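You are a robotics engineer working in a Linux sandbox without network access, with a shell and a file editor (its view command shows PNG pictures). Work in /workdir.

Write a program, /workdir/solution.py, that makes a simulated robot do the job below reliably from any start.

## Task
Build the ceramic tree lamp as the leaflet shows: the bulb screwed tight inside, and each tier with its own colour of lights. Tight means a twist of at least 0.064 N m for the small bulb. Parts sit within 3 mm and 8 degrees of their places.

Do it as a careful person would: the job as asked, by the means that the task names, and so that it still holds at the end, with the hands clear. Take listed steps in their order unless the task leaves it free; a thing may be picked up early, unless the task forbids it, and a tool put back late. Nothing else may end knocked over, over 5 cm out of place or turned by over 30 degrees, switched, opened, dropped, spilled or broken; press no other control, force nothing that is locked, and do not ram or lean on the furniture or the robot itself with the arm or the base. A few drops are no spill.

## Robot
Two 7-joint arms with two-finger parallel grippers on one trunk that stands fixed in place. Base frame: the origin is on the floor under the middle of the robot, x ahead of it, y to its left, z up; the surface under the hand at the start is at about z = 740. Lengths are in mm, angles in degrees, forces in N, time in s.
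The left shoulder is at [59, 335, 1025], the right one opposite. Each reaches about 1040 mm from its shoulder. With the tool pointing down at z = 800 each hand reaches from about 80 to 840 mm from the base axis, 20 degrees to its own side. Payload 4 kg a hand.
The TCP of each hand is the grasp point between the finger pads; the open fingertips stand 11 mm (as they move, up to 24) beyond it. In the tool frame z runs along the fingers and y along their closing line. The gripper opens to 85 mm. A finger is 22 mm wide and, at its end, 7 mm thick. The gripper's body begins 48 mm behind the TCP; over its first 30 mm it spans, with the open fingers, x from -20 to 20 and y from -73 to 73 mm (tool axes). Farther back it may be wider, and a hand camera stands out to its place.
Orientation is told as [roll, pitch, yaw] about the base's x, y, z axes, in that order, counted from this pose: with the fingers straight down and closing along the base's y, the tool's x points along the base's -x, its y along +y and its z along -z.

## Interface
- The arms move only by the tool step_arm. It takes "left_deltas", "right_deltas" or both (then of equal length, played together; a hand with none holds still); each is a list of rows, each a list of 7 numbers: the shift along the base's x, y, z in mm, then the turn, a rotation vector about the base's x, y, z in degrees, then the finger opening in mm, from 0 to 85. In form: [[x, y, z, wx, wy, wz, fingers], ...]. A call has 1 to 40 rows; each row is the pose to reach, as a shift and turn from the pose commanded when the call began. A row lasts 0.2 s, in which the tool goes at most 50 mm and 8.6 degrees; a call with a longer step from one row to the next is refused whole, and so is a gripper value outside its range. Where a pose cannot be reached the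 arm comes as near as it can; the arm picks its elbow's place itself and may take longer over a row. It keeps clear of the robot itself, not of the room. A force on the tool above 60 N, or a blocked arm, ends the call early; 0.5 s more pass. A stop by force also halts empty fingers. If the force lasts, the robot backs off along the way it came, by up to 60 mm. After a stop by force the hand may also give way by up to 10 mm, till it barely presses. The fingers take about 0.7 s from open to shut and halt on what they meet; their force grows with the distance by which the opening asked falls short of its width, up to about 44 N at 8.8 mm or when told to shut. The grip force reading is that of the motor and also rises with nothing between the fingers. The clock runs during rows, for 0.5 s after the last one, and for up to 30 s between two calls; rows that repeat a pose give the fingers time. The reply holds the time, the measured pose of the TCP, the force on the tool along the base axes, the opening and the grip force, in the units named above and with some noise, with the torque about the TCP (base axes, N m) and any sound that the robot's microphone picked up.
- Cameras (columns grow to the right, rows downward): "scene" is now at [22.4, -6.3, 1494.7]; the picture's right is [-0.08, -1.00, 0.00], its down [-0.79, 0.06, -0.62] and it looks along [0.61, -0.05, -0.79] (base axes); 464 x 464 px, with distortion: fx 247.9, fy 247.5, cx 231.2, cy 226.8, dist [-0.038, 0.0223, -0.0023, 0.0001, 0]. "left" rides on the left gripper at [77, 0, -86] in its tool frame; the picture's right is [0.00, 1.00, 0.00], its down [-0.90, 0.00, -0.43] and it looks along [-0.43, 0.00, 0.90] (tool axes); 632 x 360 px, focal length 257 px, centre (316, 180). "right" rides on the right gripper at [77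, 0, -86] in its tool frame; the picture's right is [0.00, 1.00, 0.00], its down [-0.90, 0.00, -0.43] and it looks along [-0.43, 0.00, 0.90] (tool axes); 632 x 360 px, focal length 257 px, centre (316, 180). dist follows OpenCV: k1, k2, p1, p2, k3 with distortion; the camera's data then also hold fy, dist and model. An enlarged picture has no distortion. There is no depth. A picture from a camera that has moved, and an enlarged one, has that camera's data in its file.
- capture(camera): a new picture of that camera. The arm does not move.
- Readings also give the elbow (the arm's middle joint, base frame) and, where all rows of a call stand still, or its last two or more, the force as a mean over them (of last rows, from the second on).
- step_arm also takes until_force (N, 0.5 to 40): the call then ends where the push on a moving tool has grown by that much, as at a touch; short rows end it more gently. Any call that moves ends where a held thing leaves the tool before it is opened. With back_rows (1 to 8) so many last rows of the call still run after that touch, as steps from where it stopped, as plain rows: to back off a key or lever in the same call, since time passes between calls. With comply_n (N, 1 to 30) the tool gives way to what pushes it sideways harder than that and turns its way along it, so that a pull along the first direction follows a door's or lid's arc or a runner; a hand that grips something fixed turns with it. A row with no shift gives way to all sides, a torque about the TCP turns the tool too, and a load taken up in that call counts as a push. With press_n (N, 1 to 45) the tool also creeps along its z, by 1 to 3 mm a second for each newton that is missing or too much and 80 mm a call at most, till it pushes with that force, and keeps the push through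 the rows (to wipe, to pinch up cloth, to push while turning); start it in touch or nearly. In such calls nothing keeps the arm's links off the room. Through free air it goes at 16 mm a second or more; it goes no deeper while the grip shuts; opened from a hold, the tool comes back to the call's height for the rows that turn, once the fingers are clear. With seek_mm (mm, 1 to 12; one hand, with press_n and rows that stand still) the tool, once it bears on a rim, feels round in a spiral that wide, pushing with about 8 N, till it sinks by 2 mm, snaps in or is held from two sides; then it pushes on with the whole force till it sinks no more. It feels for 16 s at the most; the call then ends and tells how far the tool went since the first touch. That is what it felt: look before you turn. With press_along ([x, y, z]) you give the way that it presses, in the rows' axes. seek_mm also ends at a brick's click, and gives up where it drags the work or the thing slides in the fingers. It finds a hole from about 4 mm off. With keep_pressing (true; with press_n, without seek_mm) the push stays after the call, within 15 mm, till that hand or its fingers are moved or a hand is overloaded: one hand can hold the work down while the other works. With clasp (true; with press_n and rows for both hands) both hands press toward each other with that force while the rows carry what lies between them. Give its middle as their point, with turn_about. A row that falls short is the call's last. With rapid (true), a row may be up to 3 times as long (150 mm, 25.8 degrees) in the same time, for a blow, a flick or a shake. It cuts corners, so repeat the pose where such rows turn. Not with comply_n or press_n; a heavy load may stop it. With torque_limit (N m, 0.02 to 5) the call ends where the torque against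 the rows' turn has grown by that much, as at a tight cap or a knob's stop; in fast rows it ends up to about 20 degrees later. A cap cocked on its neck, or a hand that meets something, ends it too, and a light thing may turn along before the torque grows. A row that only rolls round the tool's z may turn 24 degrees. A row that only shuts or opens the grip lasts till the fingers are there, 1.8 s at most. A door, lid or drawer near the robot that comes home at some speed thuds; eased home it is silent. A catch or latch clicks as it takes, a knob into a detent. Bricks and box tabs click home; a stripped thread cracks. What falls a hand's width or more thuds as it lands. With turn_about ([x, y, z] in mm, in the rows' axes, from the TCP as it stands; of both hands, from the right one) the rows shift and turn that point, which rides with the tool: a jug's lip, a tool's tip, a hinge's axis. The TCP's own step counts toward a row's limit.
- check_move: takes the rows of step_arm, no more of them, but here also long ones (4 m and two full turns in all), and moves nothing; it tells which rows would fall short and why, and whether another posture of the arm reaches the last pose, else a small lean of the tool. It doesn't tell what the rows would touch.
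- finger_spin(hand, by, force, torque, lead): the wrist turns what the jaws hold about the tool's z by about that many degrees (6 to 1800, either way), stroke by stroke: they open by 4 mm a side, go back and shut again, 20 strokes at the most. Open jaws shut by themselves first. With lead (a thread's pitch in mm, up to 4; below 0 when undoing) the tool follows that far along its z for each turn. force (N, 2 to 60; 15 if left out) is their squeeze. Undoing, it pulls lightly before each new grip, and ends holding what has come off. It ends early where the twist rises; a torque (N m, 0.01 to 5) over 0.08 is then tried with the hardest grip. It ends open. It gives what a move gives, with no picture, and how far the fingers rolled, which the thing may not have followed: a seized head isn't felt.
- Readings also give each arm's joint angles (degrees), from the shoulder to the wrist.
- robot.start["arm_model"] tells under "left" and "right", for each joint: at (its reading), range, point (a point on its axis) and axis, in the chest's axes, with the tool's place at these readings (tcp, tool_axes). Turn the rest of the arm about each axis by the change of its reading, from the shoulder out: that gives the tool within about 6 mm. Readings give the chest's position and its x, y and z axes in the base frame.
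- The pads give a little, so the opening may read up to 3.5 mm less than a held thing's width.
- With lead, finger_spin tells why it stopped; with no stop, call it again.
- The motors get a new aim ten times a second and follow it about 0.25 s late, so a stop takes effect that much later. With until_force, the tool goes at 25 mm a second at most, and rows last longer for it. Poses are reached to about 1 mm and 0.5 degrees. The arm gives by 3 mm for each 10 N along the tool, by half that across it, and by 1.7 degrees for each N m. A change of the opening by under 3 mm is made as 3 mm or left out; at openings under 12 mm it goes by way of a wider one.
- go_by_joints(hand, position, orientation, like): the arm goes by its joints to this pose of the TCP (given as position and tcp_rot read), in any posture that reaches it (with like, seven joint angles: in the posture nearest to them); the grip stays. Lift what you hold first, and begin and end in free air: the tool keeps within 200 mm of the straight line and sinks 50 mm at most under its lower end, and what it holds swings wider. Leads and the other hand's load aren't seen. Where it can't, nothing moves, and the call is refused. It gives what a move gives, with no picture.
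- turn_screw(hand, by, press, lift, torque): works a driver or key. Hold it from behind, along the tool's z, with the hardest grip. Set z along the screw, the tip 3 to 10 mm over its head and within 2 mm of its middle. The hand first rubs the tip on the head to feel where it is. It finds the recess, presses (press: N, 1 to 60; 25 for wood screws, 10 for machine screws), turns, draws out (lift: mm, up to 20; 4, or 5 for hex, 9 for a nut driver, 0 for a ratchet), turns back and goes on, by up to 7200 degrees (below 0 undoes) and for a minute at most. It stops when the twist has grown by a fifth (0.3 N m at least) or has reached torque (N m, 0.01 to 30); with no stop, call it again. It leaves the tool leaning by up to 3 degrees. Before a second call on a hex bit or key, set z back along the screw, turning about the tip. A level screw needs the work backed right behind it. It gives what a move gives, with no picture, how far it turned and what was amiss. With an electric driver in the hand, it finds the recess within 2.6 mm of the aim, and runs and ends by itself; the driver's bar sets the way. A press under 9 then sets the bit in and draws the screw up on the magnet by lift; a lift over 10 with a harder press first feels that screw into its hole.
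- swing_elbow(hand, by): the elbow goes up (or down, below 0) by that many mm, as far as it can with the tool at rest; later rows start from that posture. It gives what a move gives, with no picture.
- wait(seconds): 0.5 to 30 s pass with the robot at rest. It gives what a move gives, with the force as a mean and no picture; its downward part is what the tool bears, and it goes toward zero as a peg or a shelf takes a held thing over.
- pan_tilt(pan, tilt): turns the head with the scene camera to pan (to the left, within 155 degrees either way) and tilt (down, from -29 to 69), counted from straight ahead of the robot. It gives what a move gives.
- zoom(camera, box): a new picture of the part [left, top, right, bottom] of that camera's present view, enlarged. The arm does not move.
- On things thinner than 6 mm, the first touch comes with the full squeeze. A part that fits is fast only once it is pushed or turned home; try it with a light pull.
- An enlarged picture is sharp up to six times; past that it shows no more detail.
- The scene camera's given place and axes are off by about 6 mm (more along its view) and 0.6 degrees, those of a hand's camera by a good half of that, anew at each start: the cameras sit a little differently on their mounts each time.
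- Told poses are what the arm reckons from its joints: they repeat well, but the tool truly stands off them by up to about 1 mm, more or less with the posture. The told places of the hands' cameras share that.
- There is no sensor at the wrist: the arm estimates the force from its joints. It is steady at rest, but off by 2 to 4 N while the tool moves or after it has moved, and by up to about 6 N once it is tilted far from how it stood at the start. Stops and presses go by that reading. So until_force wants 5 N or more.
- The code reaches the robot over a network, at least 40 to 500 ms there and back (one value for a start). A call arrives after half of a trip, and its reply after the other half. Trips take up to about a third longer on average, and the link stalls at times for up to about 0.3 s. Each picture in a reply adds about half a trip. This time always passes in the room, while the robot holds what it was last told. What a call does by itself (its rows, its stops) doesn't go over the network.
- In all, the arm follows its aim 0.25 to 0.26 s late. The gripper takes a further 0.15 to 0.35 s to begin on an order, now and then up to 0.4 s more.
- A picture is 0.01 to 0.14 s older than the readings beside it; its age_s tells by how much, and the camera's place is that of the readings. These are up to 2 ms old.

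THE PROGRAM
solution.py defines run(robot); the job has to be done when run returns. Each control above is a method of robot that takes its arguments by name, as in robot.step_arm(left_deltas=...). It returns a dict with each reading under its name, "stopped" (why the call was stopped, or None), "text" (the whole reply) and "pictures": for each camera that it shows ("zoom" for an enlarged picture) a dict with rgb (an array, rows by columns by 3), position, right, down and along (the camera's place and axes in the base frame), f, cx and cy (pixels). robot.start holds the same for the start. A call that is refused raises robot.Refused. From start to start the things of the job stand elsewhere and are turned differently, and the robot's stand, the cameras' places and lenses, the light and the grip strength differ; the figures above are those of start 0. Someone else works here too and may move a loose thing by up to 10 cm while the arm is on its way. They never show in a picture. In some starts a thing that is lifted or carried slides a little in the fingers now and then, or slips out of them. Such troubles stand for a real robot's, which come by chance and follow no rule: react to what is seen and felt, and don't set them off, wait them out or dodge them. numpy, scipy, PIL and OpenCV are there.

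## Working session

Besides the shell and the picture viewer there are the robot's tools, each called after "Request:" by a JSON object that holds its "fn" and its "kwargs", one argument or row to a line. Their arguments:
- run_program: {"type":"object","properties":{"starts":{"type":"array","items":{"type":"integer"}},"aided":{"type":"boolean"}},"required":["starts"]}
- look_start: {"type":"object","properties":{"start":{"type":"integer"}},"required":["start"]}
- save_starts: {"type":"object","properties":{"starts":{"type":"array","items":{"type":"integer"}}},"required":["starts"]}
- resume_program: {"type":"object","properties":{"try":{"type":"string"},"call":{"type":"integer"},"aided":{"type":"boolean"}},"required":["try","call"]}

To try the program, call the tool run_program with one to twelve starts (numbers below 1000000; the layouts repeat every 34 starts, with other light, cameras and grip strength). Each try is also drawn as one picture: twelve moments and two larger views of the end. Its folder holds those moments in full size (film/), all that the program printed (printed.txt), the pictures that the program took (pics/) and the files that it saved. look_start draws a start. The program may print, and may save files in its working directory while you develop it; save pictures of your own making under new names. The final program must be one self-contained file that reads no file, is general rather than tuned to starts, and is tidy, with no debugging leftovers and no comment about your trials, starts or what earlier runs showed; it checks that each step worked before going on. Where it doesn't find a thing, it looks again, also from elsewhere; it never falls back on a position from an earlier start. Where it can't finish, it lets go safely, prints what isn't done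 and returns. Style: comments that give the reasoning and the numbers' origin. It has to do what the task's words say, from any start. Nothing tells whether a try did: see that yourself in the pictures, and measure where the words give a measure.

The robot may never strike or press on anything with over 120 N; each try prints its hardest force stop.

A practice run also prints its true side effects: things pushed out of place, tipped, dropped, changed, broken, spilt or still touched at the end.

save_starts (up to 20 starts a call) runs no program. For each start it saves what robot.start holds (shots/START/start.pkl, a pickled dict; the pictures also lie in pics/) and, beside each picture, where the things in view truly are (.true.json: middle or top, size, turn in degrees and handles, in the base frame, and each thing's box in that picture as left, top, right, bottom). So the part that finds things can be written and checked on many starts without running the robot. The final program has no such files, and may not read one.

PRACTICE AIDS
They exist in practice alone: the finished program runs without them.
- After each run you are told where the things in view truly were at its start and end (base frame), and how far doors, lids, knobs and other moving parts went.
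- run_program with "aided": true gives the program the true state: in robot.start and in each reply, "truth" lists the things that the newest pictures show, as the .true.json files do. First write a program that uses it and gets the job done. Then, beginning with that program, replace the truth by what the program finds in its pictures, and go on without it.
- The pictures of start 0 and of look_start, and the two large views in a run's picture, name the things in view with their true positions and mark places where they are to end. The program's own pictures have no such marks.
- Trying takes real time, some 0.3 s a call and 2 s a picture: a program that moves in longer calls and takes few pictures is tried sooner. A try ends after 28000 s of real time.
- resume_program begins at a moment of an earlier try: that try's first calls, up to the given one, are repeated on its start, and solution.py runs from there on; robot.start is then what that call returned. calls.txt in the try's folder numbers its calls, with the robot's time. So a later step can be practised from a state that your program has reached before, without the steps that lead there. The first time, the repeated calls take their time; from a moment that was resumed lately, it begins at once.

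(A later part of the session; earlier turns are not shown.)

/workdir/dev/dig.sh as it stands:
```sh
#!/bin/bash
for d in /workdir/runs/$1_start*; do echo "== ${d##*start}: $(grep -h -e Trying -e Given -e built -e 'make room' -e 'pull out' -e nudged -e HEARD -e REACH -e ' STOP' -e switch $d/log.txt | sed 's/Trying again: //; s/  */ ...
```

Request:
{"fn": "run_program", "kwargs": {
  "starts": [481,482,483,484,485,486,487,488,489,491,492,493]
}}

```text
start 481: the program ran to its end; ended at 1064 s after 539 calls; force stops 0; side effects: none; picture: runs/058_start481/film.png
truly, at the start (base frame, mm): lamp base middle [619.0, -244.0, 763.0], turned -136.0 degrees; large tree tier middle [783.0, -140.0, 770.0], turned -146.0 degrees; red twist light middle [616.0, 59.0, 758.0], turned -106.0 degrees; red twist light middle [399.0, -167.0, 758.0], turned -6.0 degrees; red twist light middle [694.0, -357.0, 758.0], turned 168.0 degrees; red twist light middle [344.0, -263.0, 758.0], turned 81.0 degrees; medium tree tier middle [494.0, -436.0, 769.0], turned 133.0 degrees; yellow twist light middle [466.0, -106.0, 758.0], turned 28.0 degrees; yellow twist light middle [314.0, -292.0, 758.0], turned 33.0 degrees; yellow twist light middle [568.0, 1.0, 758.0], turned -102.0 degrees; small tree tier middle [379.0, -328.0, 768.0], turned -135.0 degrees; blue twist light middle [701.0, 93.0, 758.0], turned 155.0 degrees; blue twist light middle [528.0, -46.0, 758.0], turned 65.0 degrees; blue twist light middle [597.0, 25.0, 758.0], turned 103.0 degrees; blue twist light middle [515.0, -76.0, 758.0], turned -176.0 degrees; tree tip middle [765.0, 43.0, 761.0], turned -122.0 degrees
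truly, at the end (base frame, mm): lamp base middle [618.0, -244.0, 763.0], turned -139.0 degrees; large tree tier middle [618.0, -245.0, 804.0], turned -139.0 degrees; red twist light middle [565.0, -291.0, 801.0], turned -106.0 degrees; red twist light middle [670.0, -199.0, 801.0], turned 10.0 degrees; red twist light middle [664.0, -297.0, 801.0], turned -117.0 degrees; red twist light middle [572.0, -193.0, 801.0], turned 69.0 degrees; medium tree tier middle [617.0, -245.0, 851.0], turned 132.0 degrees; yellow twist light middle [565.0, -242.0, 849.0], turned 29.0 degrees; yellow twist light middle [668.0, -248.0, 849.0], turned -133.0 degrees; small tree tier middle [617.0, -245.0, 896.0], turned -138.0 degrees; blue twist light middle [593.0, -219.0, 895.0], turned 31.0 degrees; blue twist light middle [591.0, -269.0, 895.0], turned 4.0 degrees; blue twist light middle [641.0, -272.0, 895.0], turned 75.0 degrees; blue twist light middle [644.0, -221.0, 895.0], turned -86.0 degrees; tree tip middle [618.0, -245.0, 933.0], turned -139.0 degrees; star middle [618.0, -245.0, 970.0], turned -139.0 degrees

start 482: the program ran to its end; ended at 1274 s after 704 calls; force stops 0; side effects: none; picture: runs/058_start482/film.png
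truly, at the start (base frame, mm): lamp base middle [654.0, -81.0, 763.0], turned -135.0 degrees; large tree tier middle [818.0, 53.0, 770.0], turned -130.0 degrees; red twist light middle [669.0, 217.0, 758.0], turned 34.0 degrees; red twist light middle [379.0, -118.0, 758.0], turned 32.0 degrees; red twist light middle [416.0, -162.0, 758.0], turned -91.0 degrees; medium tree tier middle [563.0, -225.0, 769.0], turned -134.0 degrees; yellow twist light middle [387.0, -43.0, 758.0], turned 91.0 degrees; yellow twist light middle [537.0, 103.0, 758.0], turned 122.0 degrees; yellow twist light middle [601.0, 164.0, 758.0], turned 158.0 degrees; yellow twist light middle [644.0, 81.0, 765.0], turned -135.0 degrees; small tree tier middle [403.0, -265.0, 768.0], turned -110.0 degrees; blue twist light middle [723.0, 150.0, 758.0], turned 55.0 degrees; blue twist light middle [471.0, -162.0, 758.0], turned -158.0 degrees; blue twist light middle [695.0, 192.0, 758.0], turned -28.0 degrees; blue twist light middle [775.0, -126.0, 758.0], turned 81.0 degrees; tree tip middle [719.0, 255.0, 761.0], turned 90.0 degrees
truly, at the end (base frame, mm): lamp base middle [680.0, -173.0, 763.0], turned -140.0 degrees; large tree tier middle [679.0, -173.0, 804.0], turned -140.0 degrees; red twist light middle [733.0, -128.0, 801.0], turned -116.0 degrees; red twist light middle [724.0, -227.0, 801.0], turned -8.0 degrees; red twist light middle [626.0, -218.0, 801.0], turned 37.0 degrees; red twist light middle [635.0, -119.0, 801.0], turned -148.0 degrees; medium tree tier middle [679.0, -173.0, 851.0], turned -140.0 degrees; yellow twist light middle [627.0, -168.0, 849.0], turned 92.0 degrees; yellow twist light middle [674.0, -224.0, 849.0], turned 48.0 degrees; yellow twist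 light middle [683.0, -120.0, 849.0], turned 83.0 degrees; yellow twist light middle [731.0, -177.0, 849.0], turned -164.0 degrees; small tree tier middle [678.0, -173.0, 896.0], turned -140.0 degrees; blue twist light middle [654.0, -145.0, 895.0], turned -19.0 degrees; blue twist light middle [701.0, -200.0, 895.0], turned -174.0 degrees; blue twist light middle [650.0, -195.0, 895.0], turned 1.0 degrees; blue twist light middle [775.0, -126.0, 758.0], turned 81.0 degrees

start 483: the program ran to its end; ended at 1087 s after 564 calls; force stops 0; side effects: none; picture: runs/058_start483/film.png
truly, at the start (base frame, mm): lamp base middle [689.0, -258.0, 763.0], turned -135.0 degrees; large tree tier middle [836.0, -138.0, 770.0], turned 41.0 degrees; red twist light middle [782.0, -330.0, 758.0], turned 87.0 degrees; red twist light middle [657.0, 17.0, 758.0], turned -115.0 degrees; red twist light middle [558.0, -330.0, 758.0], turned 47.0 degrees; red twist light middle [766.0, 70.0, 758.0], turned -126.0 degrees; medium tree tier middle [616.0, -408.0, 769.0], turned -48.0 degrees; yellow twist light middle [568.0, -281.0, 758.0], turned 132.0 degrees; yellow twist light middle [575.0, -507.0, 758.0], turned 108.0 degrees; yellow twist light middle [391.0, -261.0, 758.0], turned -12.0 degrees; yellow twist light middle [680.0, -96.0, 765.0], turned -135.0 degrees; small tree tier middle [402.0, -384.0, 768.0], turned 175.0 degrees; blue twist light middle [343.0, -307.0, 758.0], turned -131.0 degrees; blue twist light middle [593.0, -44.0, 758.0], turned 160.0 degrees; blue twist light middle [726.0, 40.0, 758.0], turned -53.0 degrees; blue twist light middle [314.0, -346.0, 758.0], turned -40.0 degrees
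truly, at the end (base frame, mm): lamp base middle [688.0, -258.0, 763.0], turned -143.0 degrees; large tree tier middle [688.0, -258.0, 804.0], turned 37.0 degrees; red twist light middle [632.0, -301.0, 801.0], turned -101.0 degrees; red twist light middle [730.0, -314.0, 801.0], turned -98.0 degrees; medium tree tier middle [688.0, -258.0, 851.0], turned -53.0 degrees; small tree tier middle [689.0, -259.0, 896.0], turned -143.0 degrees; blue twist light middle [661.0, -280.0, 895.0], turned 8.0 degrees; tree tip middle [689.0, -259.0, 933.0], turned -143.0 degrees; star middle [689.0, -259.0, 970.0], turned -143.0 degrees

start 484: the program ran to its end; ended at 1026 s after 588 calls; force stops 0; side effects: none; picture: runs/058_start484/film.png
truly, at the start (base frame, mm): lamp base middle [581.0, -146.0, 763.0], turned -132.0 degrees; large tree tier middle [758.0, -31.0, 770.0], turned -177.0 degrees; red twist light middle [404.0, -13.0, 758.0], turned 105.0 degrees; red twist light middle [630.0, -259.0, 758.0], turned 76.0 degrees; red twist light middle [651.0, 69.0, 758.0], turned 137.0 degrees; red twist light middle [299.0, -136.0, 758.0], turned 74.0 degrees; medium tree tier middle [431.0, -321.0, 769.0], turned -40.0 degrees; yellow twist light middle [536.0, 89.0, 758.0], turned -159.0 degrees; yellow twist light middle [630.0, 161.0, 758.0], turned 103.0 degrees; yellow twist light middle [729.0, 143.0, 758.0], turned -2.0 degrees; small tree tier middle [314.0, -251.0, 768.0], turned -132.0 degrees; blue twist light middle [482.0, -21.0, 765.0], turned -135.0 degrees; blue twist light middle [563.0, -285.0, 758.0], turned 69.0 degrees; blue twist light middle [450.0, 22.0, 758.0], turned 85.0 degrees; blue twist light middle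 [384.0, -47.0, 758.0], turned -80.0 degrees; tree tip middle [682.0, 103.0, 761.0], turned -135.0 degrees
truly, at the end (base frame, mm): lamp base middle [579.0, -146.0, 763.0], turned -133.0 degrees; large tree tier middle [579.0, -145.0, 804.0], turned 136.0 degrees; red twist light middle [532.0, -196.0, 801.0], turned 105.0 degrees; red twist light middle [628.0, -94.0, 801.0], turned 90.0 degrees; red twist light middle [529.0, -97.0, 801.0], turned 78.0 degrees; red twist light middle [630.0, -193.0, 801.0], turned 44.0 degrees; medium tree tier middle [579.0, -146.0, 851.0], turned -42.0 degrees; yellow twist light middle [582.0, -197.0, 849.0], turned 157.0 degrees; yellow twist light middle [528.0, -148.0, 849.0], turned 59.0 degrees; yellow twist light middle [577.0, -94.0, 849.0], turned -74.0 degrees; small tree tier middle [579.0, -145.0, 896.0], turned -133.0 degrees; blue twist light middle [555.0, -172.0, 895.0], turned -119.0 degrees; blue twist light middle [605.0, -169.0, 895.0], turned 25.0 degrees; blue twist light middle [603.0, -119.0, 895.0], turned 87.0 degrees; blue twist light middle [553.0, -121.0, 895.0], turned 73.0 degrees; tree tip middle [578.0, -145.0, 933.0], turned -132.0 degrees

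start 485: the program ran to its end; ended at 1083 s after 574 calls; force stops 0; side effects: none; picture: runs/058_start485/film.png
truly, at the start (base frame, mm): lamp base middle [605.0, -112.0, 763.0], turned -130.0 degrees; large tree tier middle [776.0, -4.0, 770.0], turned -140.0 degrees; red twist light middle [654.0, 146.0, 758.0], turned -139.0 degrees; red twist light middle [631.0, -253.0, 758.0], turned 46.0 degrees; red twist light middle [395.0, -200.0, 758.0], turned -83.0 degrees; red twist light middle [318.0, -172.0, 758.0], turned -105.0 degrees; medium tree tier middle [506.0, -254.0, 769.0], turned -134.0 degrees; yellow twist light middle [442.0, 6.0, 758.0], turned 162.0 degrees; yellow twist light middle [477.0, 39.0, 758.0], turned -104.0 degrees; yellow twist light middle [383.0, -40.0, 758.0], turned -44.0 degrees; yellow twist light middle [828.0, 94.0, 758.0], turned 140.0 degrees; small tree tier middle [374.0, -302.0, 768.0], turned -131.0 degrees; blue twist light middle [668.0, 216.0, 758.0], turned -59.0 degrees; blue twist light middle [507.0, 80.0, 758.0], turned -29.0 degrees; blue twist light middle [337.0, -208.0, 758.0], turned -12.0 degrees; blue twist light middle [346.0, -152.0, 758.0], turned 28.0 degrees
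truly, at the end (base frame, mm): lamp base middle [605.0, -111.0, 763.0], turned -133.0 degrees; large tree tier middle [604.0, -112.0, 804.0], turned -133.0 degrees; red twist light middle [655.0, -160.0, 801.0], turned -93.0 degrees; red twist light middle [556.0, -163.0, 801.0], turned 46.0 degrees; red twist light middle [652.0, -61.0, 801.0], turned -68.0 degrees; red twist light middle [553.0, -64.0, 801.0], turned -165.0 degrees; medium tree tier middle [604.0, -113.0, 851.0], turned -133.0 degrees; yellow twist light middle [553.0, -114.0, 849.0], turned -166.0 degrees; yellow twist light middle [606.0, -164.0, 849.0], turned -164.0 degrees; yellow twist light middle [656.0, -111.0, 849.0], turned -74.0 degrees; yellow twist light middle [603.0, -61.0, 849.0], turned 36.0 degrees; small tree tier middle [604.0, -113.0, 896.0], turned -133.0 degrees; blue twist light middle [580.0, -140.0, 895.0], turned -74.0 degrees; blue twist light middle [629.0, -88.0, 895.0], turned 1.0 degrees; blue twist light middle [578.0, -89.0, 895.0], turned 93.0 degrees; blue twist light middle [631.0, -138.0, 895.0], turned -48.0 degrees

start 486: the program ran to its end; ended at 931 s after 528 calls; force stops 0; side effects: none; picture: runs/058_start486/film.png
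truly, at the start (base frame, mm): lamp base middle [577.0, -80.0, 763.0], turned -136.0 degrees; large tree tier middle [747.0, 25.0, 770.0], turned 66.0 degrees; red twist light middle [401.0, 22.0, 758.0], turned -114.0 degrees; red twist light middle [370.0, -9.0, 758.0], turned 19.0 degrees; red twist light middle [452.0, 20.0, 765.0], turned -135.0 degrees; red twist light middle [441.0, 87.0, 758.0], turned 90.0 degrees; medium tree tier middle [477.0, -272.0, 769.0], turned 131.0 degrees; yellow twist light middle [540.0, 187.0, 758.0], turned -159.0 degrees; yellow twist light middle [292.0, -101.0, 758.0], turned 53.0 degrees; yellow twist light middle [447.0, -152.0, 758.0], turned -37.0 degrees; yellow twist light middle [494.0, -121.0, 758.0], turned -140.0 degrees; small tree tier middle [317.0, -190.0, 768.0], turned -138.0 degrees; blue twist light middle [690.0, -120.0, 758.0], turned 128.0 degrees; blue twist light middle [428.0, -176.0, 758.0], turned -148.0 degrees; blue twist light middle [681.0, 223.0, 758.0], turned 75.0 degrees; blue twist light middle [305.0, -74.0, 758.0], turned 139.0 degrees
truly, at the end (base frame, mm): lamp base middle [575.0, -79.0, 763.0], turned -139.0 degrees; large tree tier middle [575.0, -79.0, 804.0], turned 42.0 degrees; red twist light middle [622.0, -131.0, 801.0], turned -113.0 degrees; red twist light middle [523.0, -125.0, 801.0], turned -76.0 degrees; red twist light middle [529.0, -27.0, 801.0], turned 94.0 degrees; medium tree tier middle [575.0, -79.0, 851.0], turned 131.0 degrees; yellow twist light middle [579.0, -27.0, 849.0], turned 123.0 degrees; yellow twist light middle [524.0, -75.0, 849.0], turned 144.0 degrees; yellow twist light middle [627.0, -82.0, 849.0], turned -113.0 degrees; yellow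 twist light middle [572.0, -131.0, 849.0], turned 102.0 degrees; small tree tier middle [575.0, -79.0, 896.0], turned -138.0 degrees; blue twist light middle [600.0, -106.0, 895.0], turned 84.0 degrees; blue twist light middle [549.0, -103.0, 895.0], turned 139.0 degrees; blue twist light middle [602.0, -55.0, 895.0], turned 137.0 degrees; blue twist light middle [552.0, -53.0, 895.0], turned 124.0 degrees; tree tip middle [575.0, -79.0, 933.0], turned 132.0 degrees

start 487: the program ran to its end; ended at 931 s after 523 calls; force stops 0; side effects: none; picture: runs/058_start487/film.png
truly, at the start (base frame, mm): lamp base middle [468.0, 267.0, 763.0], turned -92.0 degrees; large tree tier middle [523.0, 443.0, 770.0], turned -86.0 degrees; red twist light middle [466.0, 553.0, 758.0], turned 128.0 degrees; red twist light middle [597.0, 262.0, 758.0], turned 147.0 degrees; red twist light middle [258.0, 43.0, 758.0], turned -44.0 degrees; medium tree tier middle [497.0, 101.0, 769.0], turned -6.0 degrees; yellow twist light middle [398.0, 373.0, 758.0], turned -103.0 degrees; yellow twist light middle [247.0, 88.0, 758.0], turned 113.0 degrees; yellow twist light middle [255.0, 200.0, 758.0], turned 90.0 degrees; small tree tier middle [351.0, -4.0, 768.0], turned -84.0 degrees; blue twist light middle [290.0, -85.0, 758.0], turned 28.0 degrees; blue twist light middle [584.0, 213.0, 758.0], turned -156.0 degrees; blue twist light middle [439.0, -11.0, 758.0], turned -90.0 degrees; tree tip middle [374.0, 565.0, 761.0], turned 11.0 degrees; star middle [327.0, 93.0, 774.0], turned -90.0 degrees; small bulb middle [353.0, 486.0, 751.0], turned 164.0 degrees
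truly, at the end (base frame, mm): lamp base middle [467.0, 266.0, 763.0], turned -118.0 degrees; large tree tier middle [468.0, 266.0, 804.0], turned -117.0 degrees; red twist light middle [500.0, 328.0, 801.0], turned 177.0 degrees; red twist light middle [405.0, 298.0, 801.0], turned 149.0 degrees; medium tree tier middle [467.0, 266.0, 851.0], turned -27.0 degrees; yellow twist light middle [417.0, 250.0, 849.0], turned -73.0 degrees; small tree tier middle [467.0, 266.0, 896.0], turned -117.0 degrees; blue twist light middle [451.0, 234.0, 895.0], turned 99.0 degrees; tree tip middle [468.0, 266.0, 933.0], turned -27.0 degrees; star middle [468.0, 266.0, 970.0], turned -118.0 degrees; small bulb middle [467.0, 266.0, 800.0], turned -80.0 degrees

start 488: the program ran to its end; ended at 1067 s after 567 calls; force stops 0; side effects: none; picture: runs/058_start488/film.png
truly, at the start (base frame, mm): lamp base middle [658.0, -97.0, 763.0], turned 137.0 degrees; large tree tier middle [860.0, 58.0, 770.0], turned 63.0 degrees; red twist light middle [798.0, -56.0, 758.0], turned -69.0 degrees; red twist light middle [449.0, 2.0, 758.0], turned 165.0 degrees; red twist light middle [815.0, -104.0, 758.0], turned -48.0 degrees; red twist light middle [717.0, 1.0, 758.0], turned -63.0 degrees; medium tree tier middle [580.0, -258.0, 769.0], turned -132.0 degrees; yellow twist light middle [585.0, 163.0, 758.0], turned -92.0 degrees; yellow twist light middle [495.0, 65.0, 758.0], turned -95.0 degrees; yellow twist light middle [533.0, 109.0, 758.0], turned 121.0 degrees; yellow twist light middle [561.0, 137.0, 758.0], turned -109.0 degrees; small tree tier middle [406.0, -206.0, 768.0], turned -139.0 degrees; blue twist light middle [369.0, -130.0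, 758.0], turned -29.0 degrees; blue twist light middle [351.0, -160.0, 758.0], turned 138.0 degrees; blue twist light middle [416.0, -28.0, 758.0], turned 63.0 degrees; blue twist light middle [668.0, 42.0, 758.0], turned -179.0 degrees
truly, at the end (base frame, mm): lamp base middle [657.0, -97.0, 763.0], turned 133.0 degrees; large tree tier middle [657.0, -97.0, 804.0], turned 43.0 degrees; red twist light middle [610.0, -45.0, 801.0], turned -180.0 degrees; medium tree tier middle [658.0, -96.0, 851.0], turned -137.0 degrees; yellow twist light middle [710.0, -98.0, 849.0], turned -136.0 degrees; yellow twist light middle [606.0, -94.0, 849.0], turned -97.0 degrees; yellow twist light middle [656.0, -148.0, 849.0], turned 165.0 degrees; yellow twist light middle [660.0, -44.0, 849.0], turned -64.0 degrees; small tree tier middle [658.0, -96.0, 896.0], turned -137.0 degrees; blue twist light middle [634.0, -70.0, 895.0], turned -118.0 degrees; blue twist light middle [685.0, -71.0, 895.0], turned -105.0 degrees; tree tip middle [658.0, -96.0, 933.0], turned 43.0 degrees; star middle [658.0, -95.0, 970.0], turned -47.0 degrees; small bulb middle [657.0, -97.0, 800.0], turned -17.0 degrees

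start 489: the program ran to its end; ended at 905 s after 540 calls; force stops 0; side effects: none; picture: runs/058_start489/film.png
truly, at the start (base frame, mm): lamp base middle [654.0, -223.0, 763.0], turned -135.0 degrees; large tree tier middle [802.0, -106.0, 770.0], turned 157.0 degrees; red twist light middle [555.0, -9.0, 758.0], turned 102.0 degrees; red twist light middle [695.0, -349.0, 758.0], turned -164.0 degrees; red twist light middle [410.0, -161.0, 758.0], turned 29.0 degrees; red twist light middle [530.0, -45.0, 758.0], turned 134.0 degrees; medium tree tier middle [564.0, -342.0, 769.0], turned -44.0 degrees; yellow twist light middle [680.0, 52.0, 758.0], turned 25.0 degrees; yellow twist light middle [532.0, -460.0, 758.0], turned -35.0 degrees; yellow twist light middle [518.0, -76.0, 758.0], turned -53.0 degrees; yellow twist light middle [586.0, 6.0, 758.0], turned -136.0 degrees; small tree tier middle [400.0, -369.0, 768.0], turned -126.0 degrees; blue twist light middle [553.0, -91.0, 765.0], turned -135.0 degrees; blue twist light middle [339.0, -253.0, 758.0], turned 117.0 degrees; blue twist light middle [770.0, -261.0, 758.0], turned 131.0 degrees; blue twist light middle [362.0, -281.0, 758.0], turned -127.0 degrees
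truly, at the end (base frame, mm): lamp base middle [652.0, -222.0, 763.0], turned -140.0 degrees; large tree tier middle [653.0, -222.0, 804.0], turned 130.0 degrees; red twist light middle [706.0, -176.0, 801.0], turned 103.0 degrees; red twist light middle [608.0, -168.0, 801.0], turned 167.0 degrees; red twist light middle [599.0, -267.0, 801.0], turned 44.0 degrees; red twist light middle [698.0, -275.0, 801.0], turned 135.0 degrees; medium tree tier middle [652.0, -222.0, 851.0], turned -51.0 degrees; yellow twist light middle [647.0, -274.0, 849.0], turned 82.0 degrees; yellow twist light middle [657.0, -170.0, 849.0], turned -102.0 degrees; yellow twist light middle [601.0, -216.0, 849.0], turned -108.0 degrees; small tree tier middle [652.0, -222.0, 896.0], turned -140.0 degrees; blue twist light middle [680.0, -200.0, 895.0], turned -119.0 degrees; blue twist light middle [629.0, -195.0, 895.0], turned 117.0 degrees; tree tip middle [651.0, -222.0, 933.0], turned 40.0 degrees; star middle [651.0, -222.0, 970.0], turned -139.0 degrees; small bulb middle [652.0, -222.0, 800.0], turned -53.0 degrees

start 491: the program ran to its end; ended at 1186 s after 612 calls; force stops 0; side effects: none; picture: runs/058_start491/film.png
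truly, at the start (base frame, mm): lamp base middle [707.0, -76.0, 763.0], turned 40.0 degrees; large tree tier middle [856.0, 44.0, 770.0], turned -139.0 degrees; red twist light middle [361.0, -92.0, 758.0], turned -54.0 degrees; red twist light middle [583.0, 151.0, 758.0], turned -93.0 degrees; red twist light middle [629.0, -143.0, 758.0], turned -24.0 degrees; medium tree tier middle [562.0, -241.0, 769.0], turned -39.0 degrees; yellow twist light middle [740.0, 288.0, 758.0], turned -169.0 degrees; yellow twist light middle [433.0, 9.0, 758.0], turned 124.0 degrees; yellow twist light middle [594.0, -43.0, 758.0], turned 50.0 degrees; yellow twist light middle [528.0, 80.0, 758.0], turned 65.0 degrees; small tree tier middle [425.0, -158.0, 768.0], turned -116.0 degrees; blue twist light middle [698.0, 245.0, 758.0], turned -177.0 degrees; blue twist light middle [739.0, 81.0, 758.0], turned 122.0 degrees; blue twist light middle [484.0, 71.0, 758.0], turned 18.0 degrees; blue twist light middle [532.0, -140.0, 758.0], turned -41.0 degrees; tree tip middle [779.0, 203.0, 761.0], turned -133.0 degrees
truly, at the end (base frame, mm): lamp base middle [708.0, -73.0, 763.0], turned 37.0 degrees; large tree tier middle [708.0, -73.0, 804.0], turned -143.0 degrees; red twist light middle [666.0, -18.0, 801.0], turned -106.0 degrees; red twist light middle [750.0, -129.0, 801.0], turned -98.0 degrees; medium tree tier middle [708.0, -74.0, 851.0], turned -53.0 degrees; yellow twist light middle [760.0, -80.0, 849.0], turned 148.0 degrees; yellow twist light middle [657.0, -67.0, 849.0], turned 63.0 degrees; yellow twist light middle [715.0, -22.0, 849.0], turned -177.0 degrees; yellow twist light middle [701.0, -125.0, 849.0], turned 4.0 degrees; small tree tier middle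 [709.0, -74.0, 896.0], turned -143.0 degrees; blue twist light middle [738.0, -53.0, 895.0], turned -179.0 degrees; blue twist light middle [731.0, -103.0, 895.0], turned -133.0 degrees; blue twist light middle [680.0, -96.0, 895.0], turned 17.0 degrees; tree tip middle [708.0, -75.0, 933.0], turned -143.0 degrees; star middle [708.0, -74.0, 970.0], turned -143.0 degrees; small bulb middle [708.0, -73.0, 800.0], turned 29.0 degrees

start 492: the program ran to its end; ended at 1089 s after 605 calls; force stops 0; side effects: none; picture: runs/058_start492/film.png
truly, at the start (base frame, mm): lamp base middle [658.0, -231.0, 763.0], turned 138.0 degrees; large tree tier middle [763.0, -69.0, 770.0], turned -134.0 degrees; red twist light middle [659.0, 124.0, 758.0], turned -172.0 degrees; red twist light middle [461.0, -234.0, 758.0], turned -54.0 degrees; red twist light middle [599.0, 90.0, 758.0], turned 28.0 degrees; medium tree tier middle [516.0, -337.0, 769.0], turned 95.0 degrees; yellow twist light middle [773.0, 69.0, 758.0], turned 147.0 degrees; yellow twist light middle [679.0, 151.0, 758.0], turned -173.0 degrees; yellow twist light middle [533.0, 16.0, 758.0], turned -166.0 degrees; yellow twist light middle [626.0, -97.0, 758.0], turned 117.0 degrees; small tree tier middle [345.0, -297.0, 768.0], turned -134.0 degrees; blue twist light middle [473.0, -25.0, 758.0], turned -112.0 degrees; blue twist light middle [419.0, -101.0, 758.0], turned -90.0 degrees; blue twist light middle [597.0, -126.0, 758.0], turned 111.0 degrees; blue twist light middle [556.0, -195.0, 758.0], turned -17.0 degrees; tree tip middle [705.0, 62.0, 761.0], turned -133.0 degrees
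truly, at the end (base frame, mm): lamp base middle [658.0, -230.0, 763.0], turned 133.0 degrees; large tree tier middle [657.0, -231.0, 804.0], turned -137.0 degrees; red twist light middle [709.0, -183.0, 801.0], turned -171.0 degrees; red twist light middle [705.0, -282.0, 801.0], turned -57.0 degrees; red twist light middle [610.0, -179.0, 801.0], turned 28.0 degrees; medium tree tier middle [657.0, -231.0, 851.0], turned 133.0 degrees; yellow twist light middle [659.0, -178.0, 849.0], turned 147.0 degrees; yellow twist light middle [605.0, -228.0, 849.0], turned 100.0 degrees; yellow twist light middle [654.0, -283.0, 849.0], turned 150.0 degrees; yellow twist light middle [708.0, -232.0, 849.0], turned 87.0 degrees; small tree tier middle [656.0, -230.0, 896.0], turned -137.0 degrees; blue twist light middle [681.0, -257.0, 895.0], turned -155.0 degrees; blue twist light middle [630.0, -255.0, 895.0], turned -179.0 degrees; blue twist light middle [683.0, -206.0, 895.0], turned 65.0 degrees; blue twist light middle [632.0, -204.0, 895.0], turned -32.0 degrees; tree tip middle [657.0, -231.0, 933.0], turned -137.0 degrees

start 493: the program ran to its end; ended at 1155 s after 604 calls; force stops 0; side effects: none; picture: runs/058_start493/film.png
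truly, at the start (base frame, mm): lamp base middle [647.0, -63.0, 763.0], turned -137.0 degrees; large tree tier middle [829.0, 12.0, 770.0], turned -135.0 degrees; red twist light middle [475.0, 38.0, 758.0], turned 104.0 degrees; red twist light middle [689.0, 206.0, 758.0], turned 32.0 degrees; red twist light middle [529.0, 111.0, 758.0], turned -137.0 degrees; red twist light middle [583.0, 20.0, 765.0], turned -135.0 degrees; medium tree tier middle [566.0, -244.0, 769.0], turned 75.0 degrees; yellow twist light middle [748.0, -138.0, 758.0], turned -45.0 degrees; yellow twist light middle [762.0, -79.0, 758.0], turned -116.0 degrees; yellow twist light middle [510.0, -358.0, 758.0], turned 80.0 degrees; yellow twist light middle [492.0, -155.0, 758.0], turned -154.0 degrees; small tree tier middle [375.0, -204.0, 768.0], turned -126.0 degrees; blue twist light middle [374.0, -51.0, 758.0], turned 19.0 degrees; blue twist light middle [364.0, -95.0, 758.0], turned 57.0 degrees; blue twist light middle [695.0, 249.0, 758.0], turned 169.0 degrees; blue twist light middle [594.0, 147.0, 758.0], turned -132.0 degrees
truly, at the end (base frame, mm): lamp base middle [646.0, -62.0, 763.0], turned -139.0 degrees; large tree tier middle [646.0, -62.0, 804.0], turned -138.0 degrees; red twist light middle [692.0, -115.0, 801.0], turned 92.0 degrees; red twist light middle [600.0, -10.0, 801.0], turned 17.0 degrees; red twist light middle [594.0, -109.0, 801.0], turned -93.0 degrees; red twist light middle [698.0, -16.0, 801.0], turned -74.0 degrees; medium tree tier middle [646.0, -62.0, 851.0], turned 42.0 degrees; yellow twist light middle [698.0, -66.0, 849.0], turned -45.0 degrees; yellow twist light middle [595.0, -59.0, 849.0], turned 77.0 degrees; yellow twist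 light middle [649.0, -11.0, 849.0], turned -96.0 degrees; small tree tier middle [646.0, -63.0, 896.0], turned -138.0 degrees; blue twist light middle [670.0, -89.0, 895.0], turned -59.0 degrees; blue twist light middle [623.0, -36.0, 895.0], turned 150.0 degrees; blue twist light middle [673.0, -39.0, 895.0], turned -176.0 degrees; blue twist light middle [620.0, -87.0, 895.0], turned -59.0 degrees; tree tip middle [646.0, -63.0, 933.0], turned -138.0 degrees
```

```bash
cd /workdir; dev/dig.sh 058 | cut -c1-220; tail -60 runs/058_start482/log.txt | cut -c1-200
```

```text
== 481:  365 switch 130.81| 734 nudged [0.1 -0.8 0.0] 0.50|something has been moved near the blue light.|The lamp is built.|
== 482: the hole for the bulb is not where it was.| 422 switch 130.42| 840 nudged [-0.0 1.4 0.0] -0.64|the grip on the blue light has to be chosen anew.|no hand can bring the blue light to its place.| 1063 nudged [-1.2 -
== 483:  370 switch 127.19| 390 STOP step_arm stopped in row 4 (right hand): the held thing left |the large tier has slipped out.|The lamp is built.|
== 484:  351 switch 136.97| 372 STOP step_arm stopped in row 10 (right hand): the held thing left|the large tier has slipped out.|The lamp is built.|
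== 485: the grip on the bulb has to be chosen anew.| 410 switch 137.12| 818 nudged [-0.0 -1.5 0.0] -0.82| 1004 nudged [-0.3 -1.4 0.0] -0.35|The lamp is built.|
== 486:  276 switch 131.32|The lamp is built.|
== 487:  364 switch 152.08| 529 nudged [1.1 0.4 0.0] 0.57| 689 nudged [-0.4 0.0 0.0] 1.04|The lamp is built.|
== 488:  432 switch 42.62| 633 nudged [1.4 0.7 0.0] 0.32|The lamp is built.|
== 489:  342 switch 130.60| 498 nudged [1.2 0.2 0.0] 0.01|the fingers met something on their way to the medium tier.| 682 nudged [-0.8 0.3 0.0] -1.15|The lamp is built.|
== 491:  350 switch -53.02|The lamp is built.|
== 492: something has been moved near the bulb.| 462 switch 42.67|something has been moved near the yellow light.| 791 nudged [-1.3 0.4 0.0] -0.59| 841 nudged [0.2 1.0 0.0] 0.66|The lamp is built.|
== 493:  234 STOP step_arm stopped in row 4 (right hand): the held thing left |the bulb has slipped out.| 457 switch 131.21| 825 nudged [0.1 -1.1 0.0] -0.34|The lamp is built.|
 1038   #122 placed 0.00 0.60 [-0.5 0.3 0.0] [0.0 0.0 0.0] False True
 1038 == step blue after call 556
Trying again: no hand can bring the blue light to its place.
 1038 TROUBLE ([640.0 -122.2 956.1] 21.60)
 1053   #123 over 3
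 1053 == step blue after call 568
 1063   #124 lamp ([-0.8 -0.2 0.0] [-1.8 0.3 0.0] [-1.3 -0.7 0.0] [-0.7 -1.6 0.0]) 0
 1063 nudged [-1.2 -0.6 0.0] 0.11
 1063 == step blue after call 572
Trying again: no hand can bring the blue light to its place.
 1063 TROUBLE ([648.1 -118.7 988.5] 21.60)
 1076   #125 over 3
 1076 == step blue after call 584
 1086   #126 lamp ([0.2 0.4 0.0] [-0.7 0.5 0.0] [-0.1 -0.2 0.0] [0.4 -1.1 0.0]) 0
 1086 == step blue after call 588
Trying again: no hand can bring the blue light to its place.
 1086 TROUBLE ([646.5 -119.3 988.4] 21.60)
 1100   #127 over 3
 1100 == step blue after call 600
 1111   #128 lamp ([0.2 0.6 0.0] [-0.7 0.6 0.0] [0.0 -0.1 0.0] [0.5 -1.1 0.0]) 0
 1111 == step blue after call 604
Trying again: no hand can bring the blue light to its place.
 1111 TROUBLE ([646.6 -119.2 988.2] 21.60)
 1125   #129 over 3
 1125 == step blue after call 616
 1135   #130 lamp ([0.4 0.4 0.0] [-0.7 0.4 0.0] [0.2 -0.4 0.0] [0.5 -1.1 0.0]) 0
 1135 == step blue after call 620
Trying again: no hand can bring the blue light to its place.
 1135 TROUBLE ([646.5 -119.2 987.8] 21.60)
 1149   #131 over 3
 1149 == step blue after call 632
 1159   #132 lamp ([0.2 0.4 0.0] [-0.7 0.5 0.0] [0.1 -0.3 0.0] [0.5 -1.2 0.0]) 0
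 1159 == step blue after call 636
Trying again: no hand can bring the blue light to its place.
 1159 TROUBLE ([647.0 -118.8 988.0] 21.60)
 1173   #133 over 3
 1173 == step blue after call 648
 1184   #134 lamp ([0.3 0.4 0.0] [-0.6 0.4 0.0] [0.1 -0.4 0.0] [0.5 -1.3 0.0]) 0
 1184 == step blue after call 652
Trying again: no hand can bring the blue light to its place.
 1184 TROUBLE ([646.4 -120.1 988.4] 21.60)
 1198   #135 over 3
 1198 == step blue after call 664
 1209   #136 lamp ([0.1 0.4 0.0] [-0.8 0.4 0.0] [-0.2 -0.3 0.0] [0.4 -1.3 0.0]) 0
 1209 == step blue after call 668
Trying again: no hand can bring the blue light to its place.
 1209 TROUBLE ([646.7 -119.7 988.3] 21.60)
 1223   #137 over 3
 1223 == step blue after call 680
 1235   #138 lamp ([0.3 0.4 0.0] [-0.6 0.4 0.0] [0.1 -0.2 0.0] [0.6 -1.1 0.0]) 0
 1235 == step blue after call 684
Trying again: no hand can bring the blue light to its place.
 1235 TROUBLE ([647.6 -119.1 988.2] 21.60)
 1249   #139 over 3
 1249 == step blue after call 696
 1260   #140 lamp ([0.2 0.5 0.0] [-0.7 0.5 0.0] [0.1 -0.2 0.0] [0.5 -1.2 0.0]) 0
 1260 == step blue after call 700
Given up: no hand can bring the blue light to its place.  Not on the lamp: blue light, tip, star.
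 1274 END real 1117.32 cpu 192.78
 1274   #141 end
```

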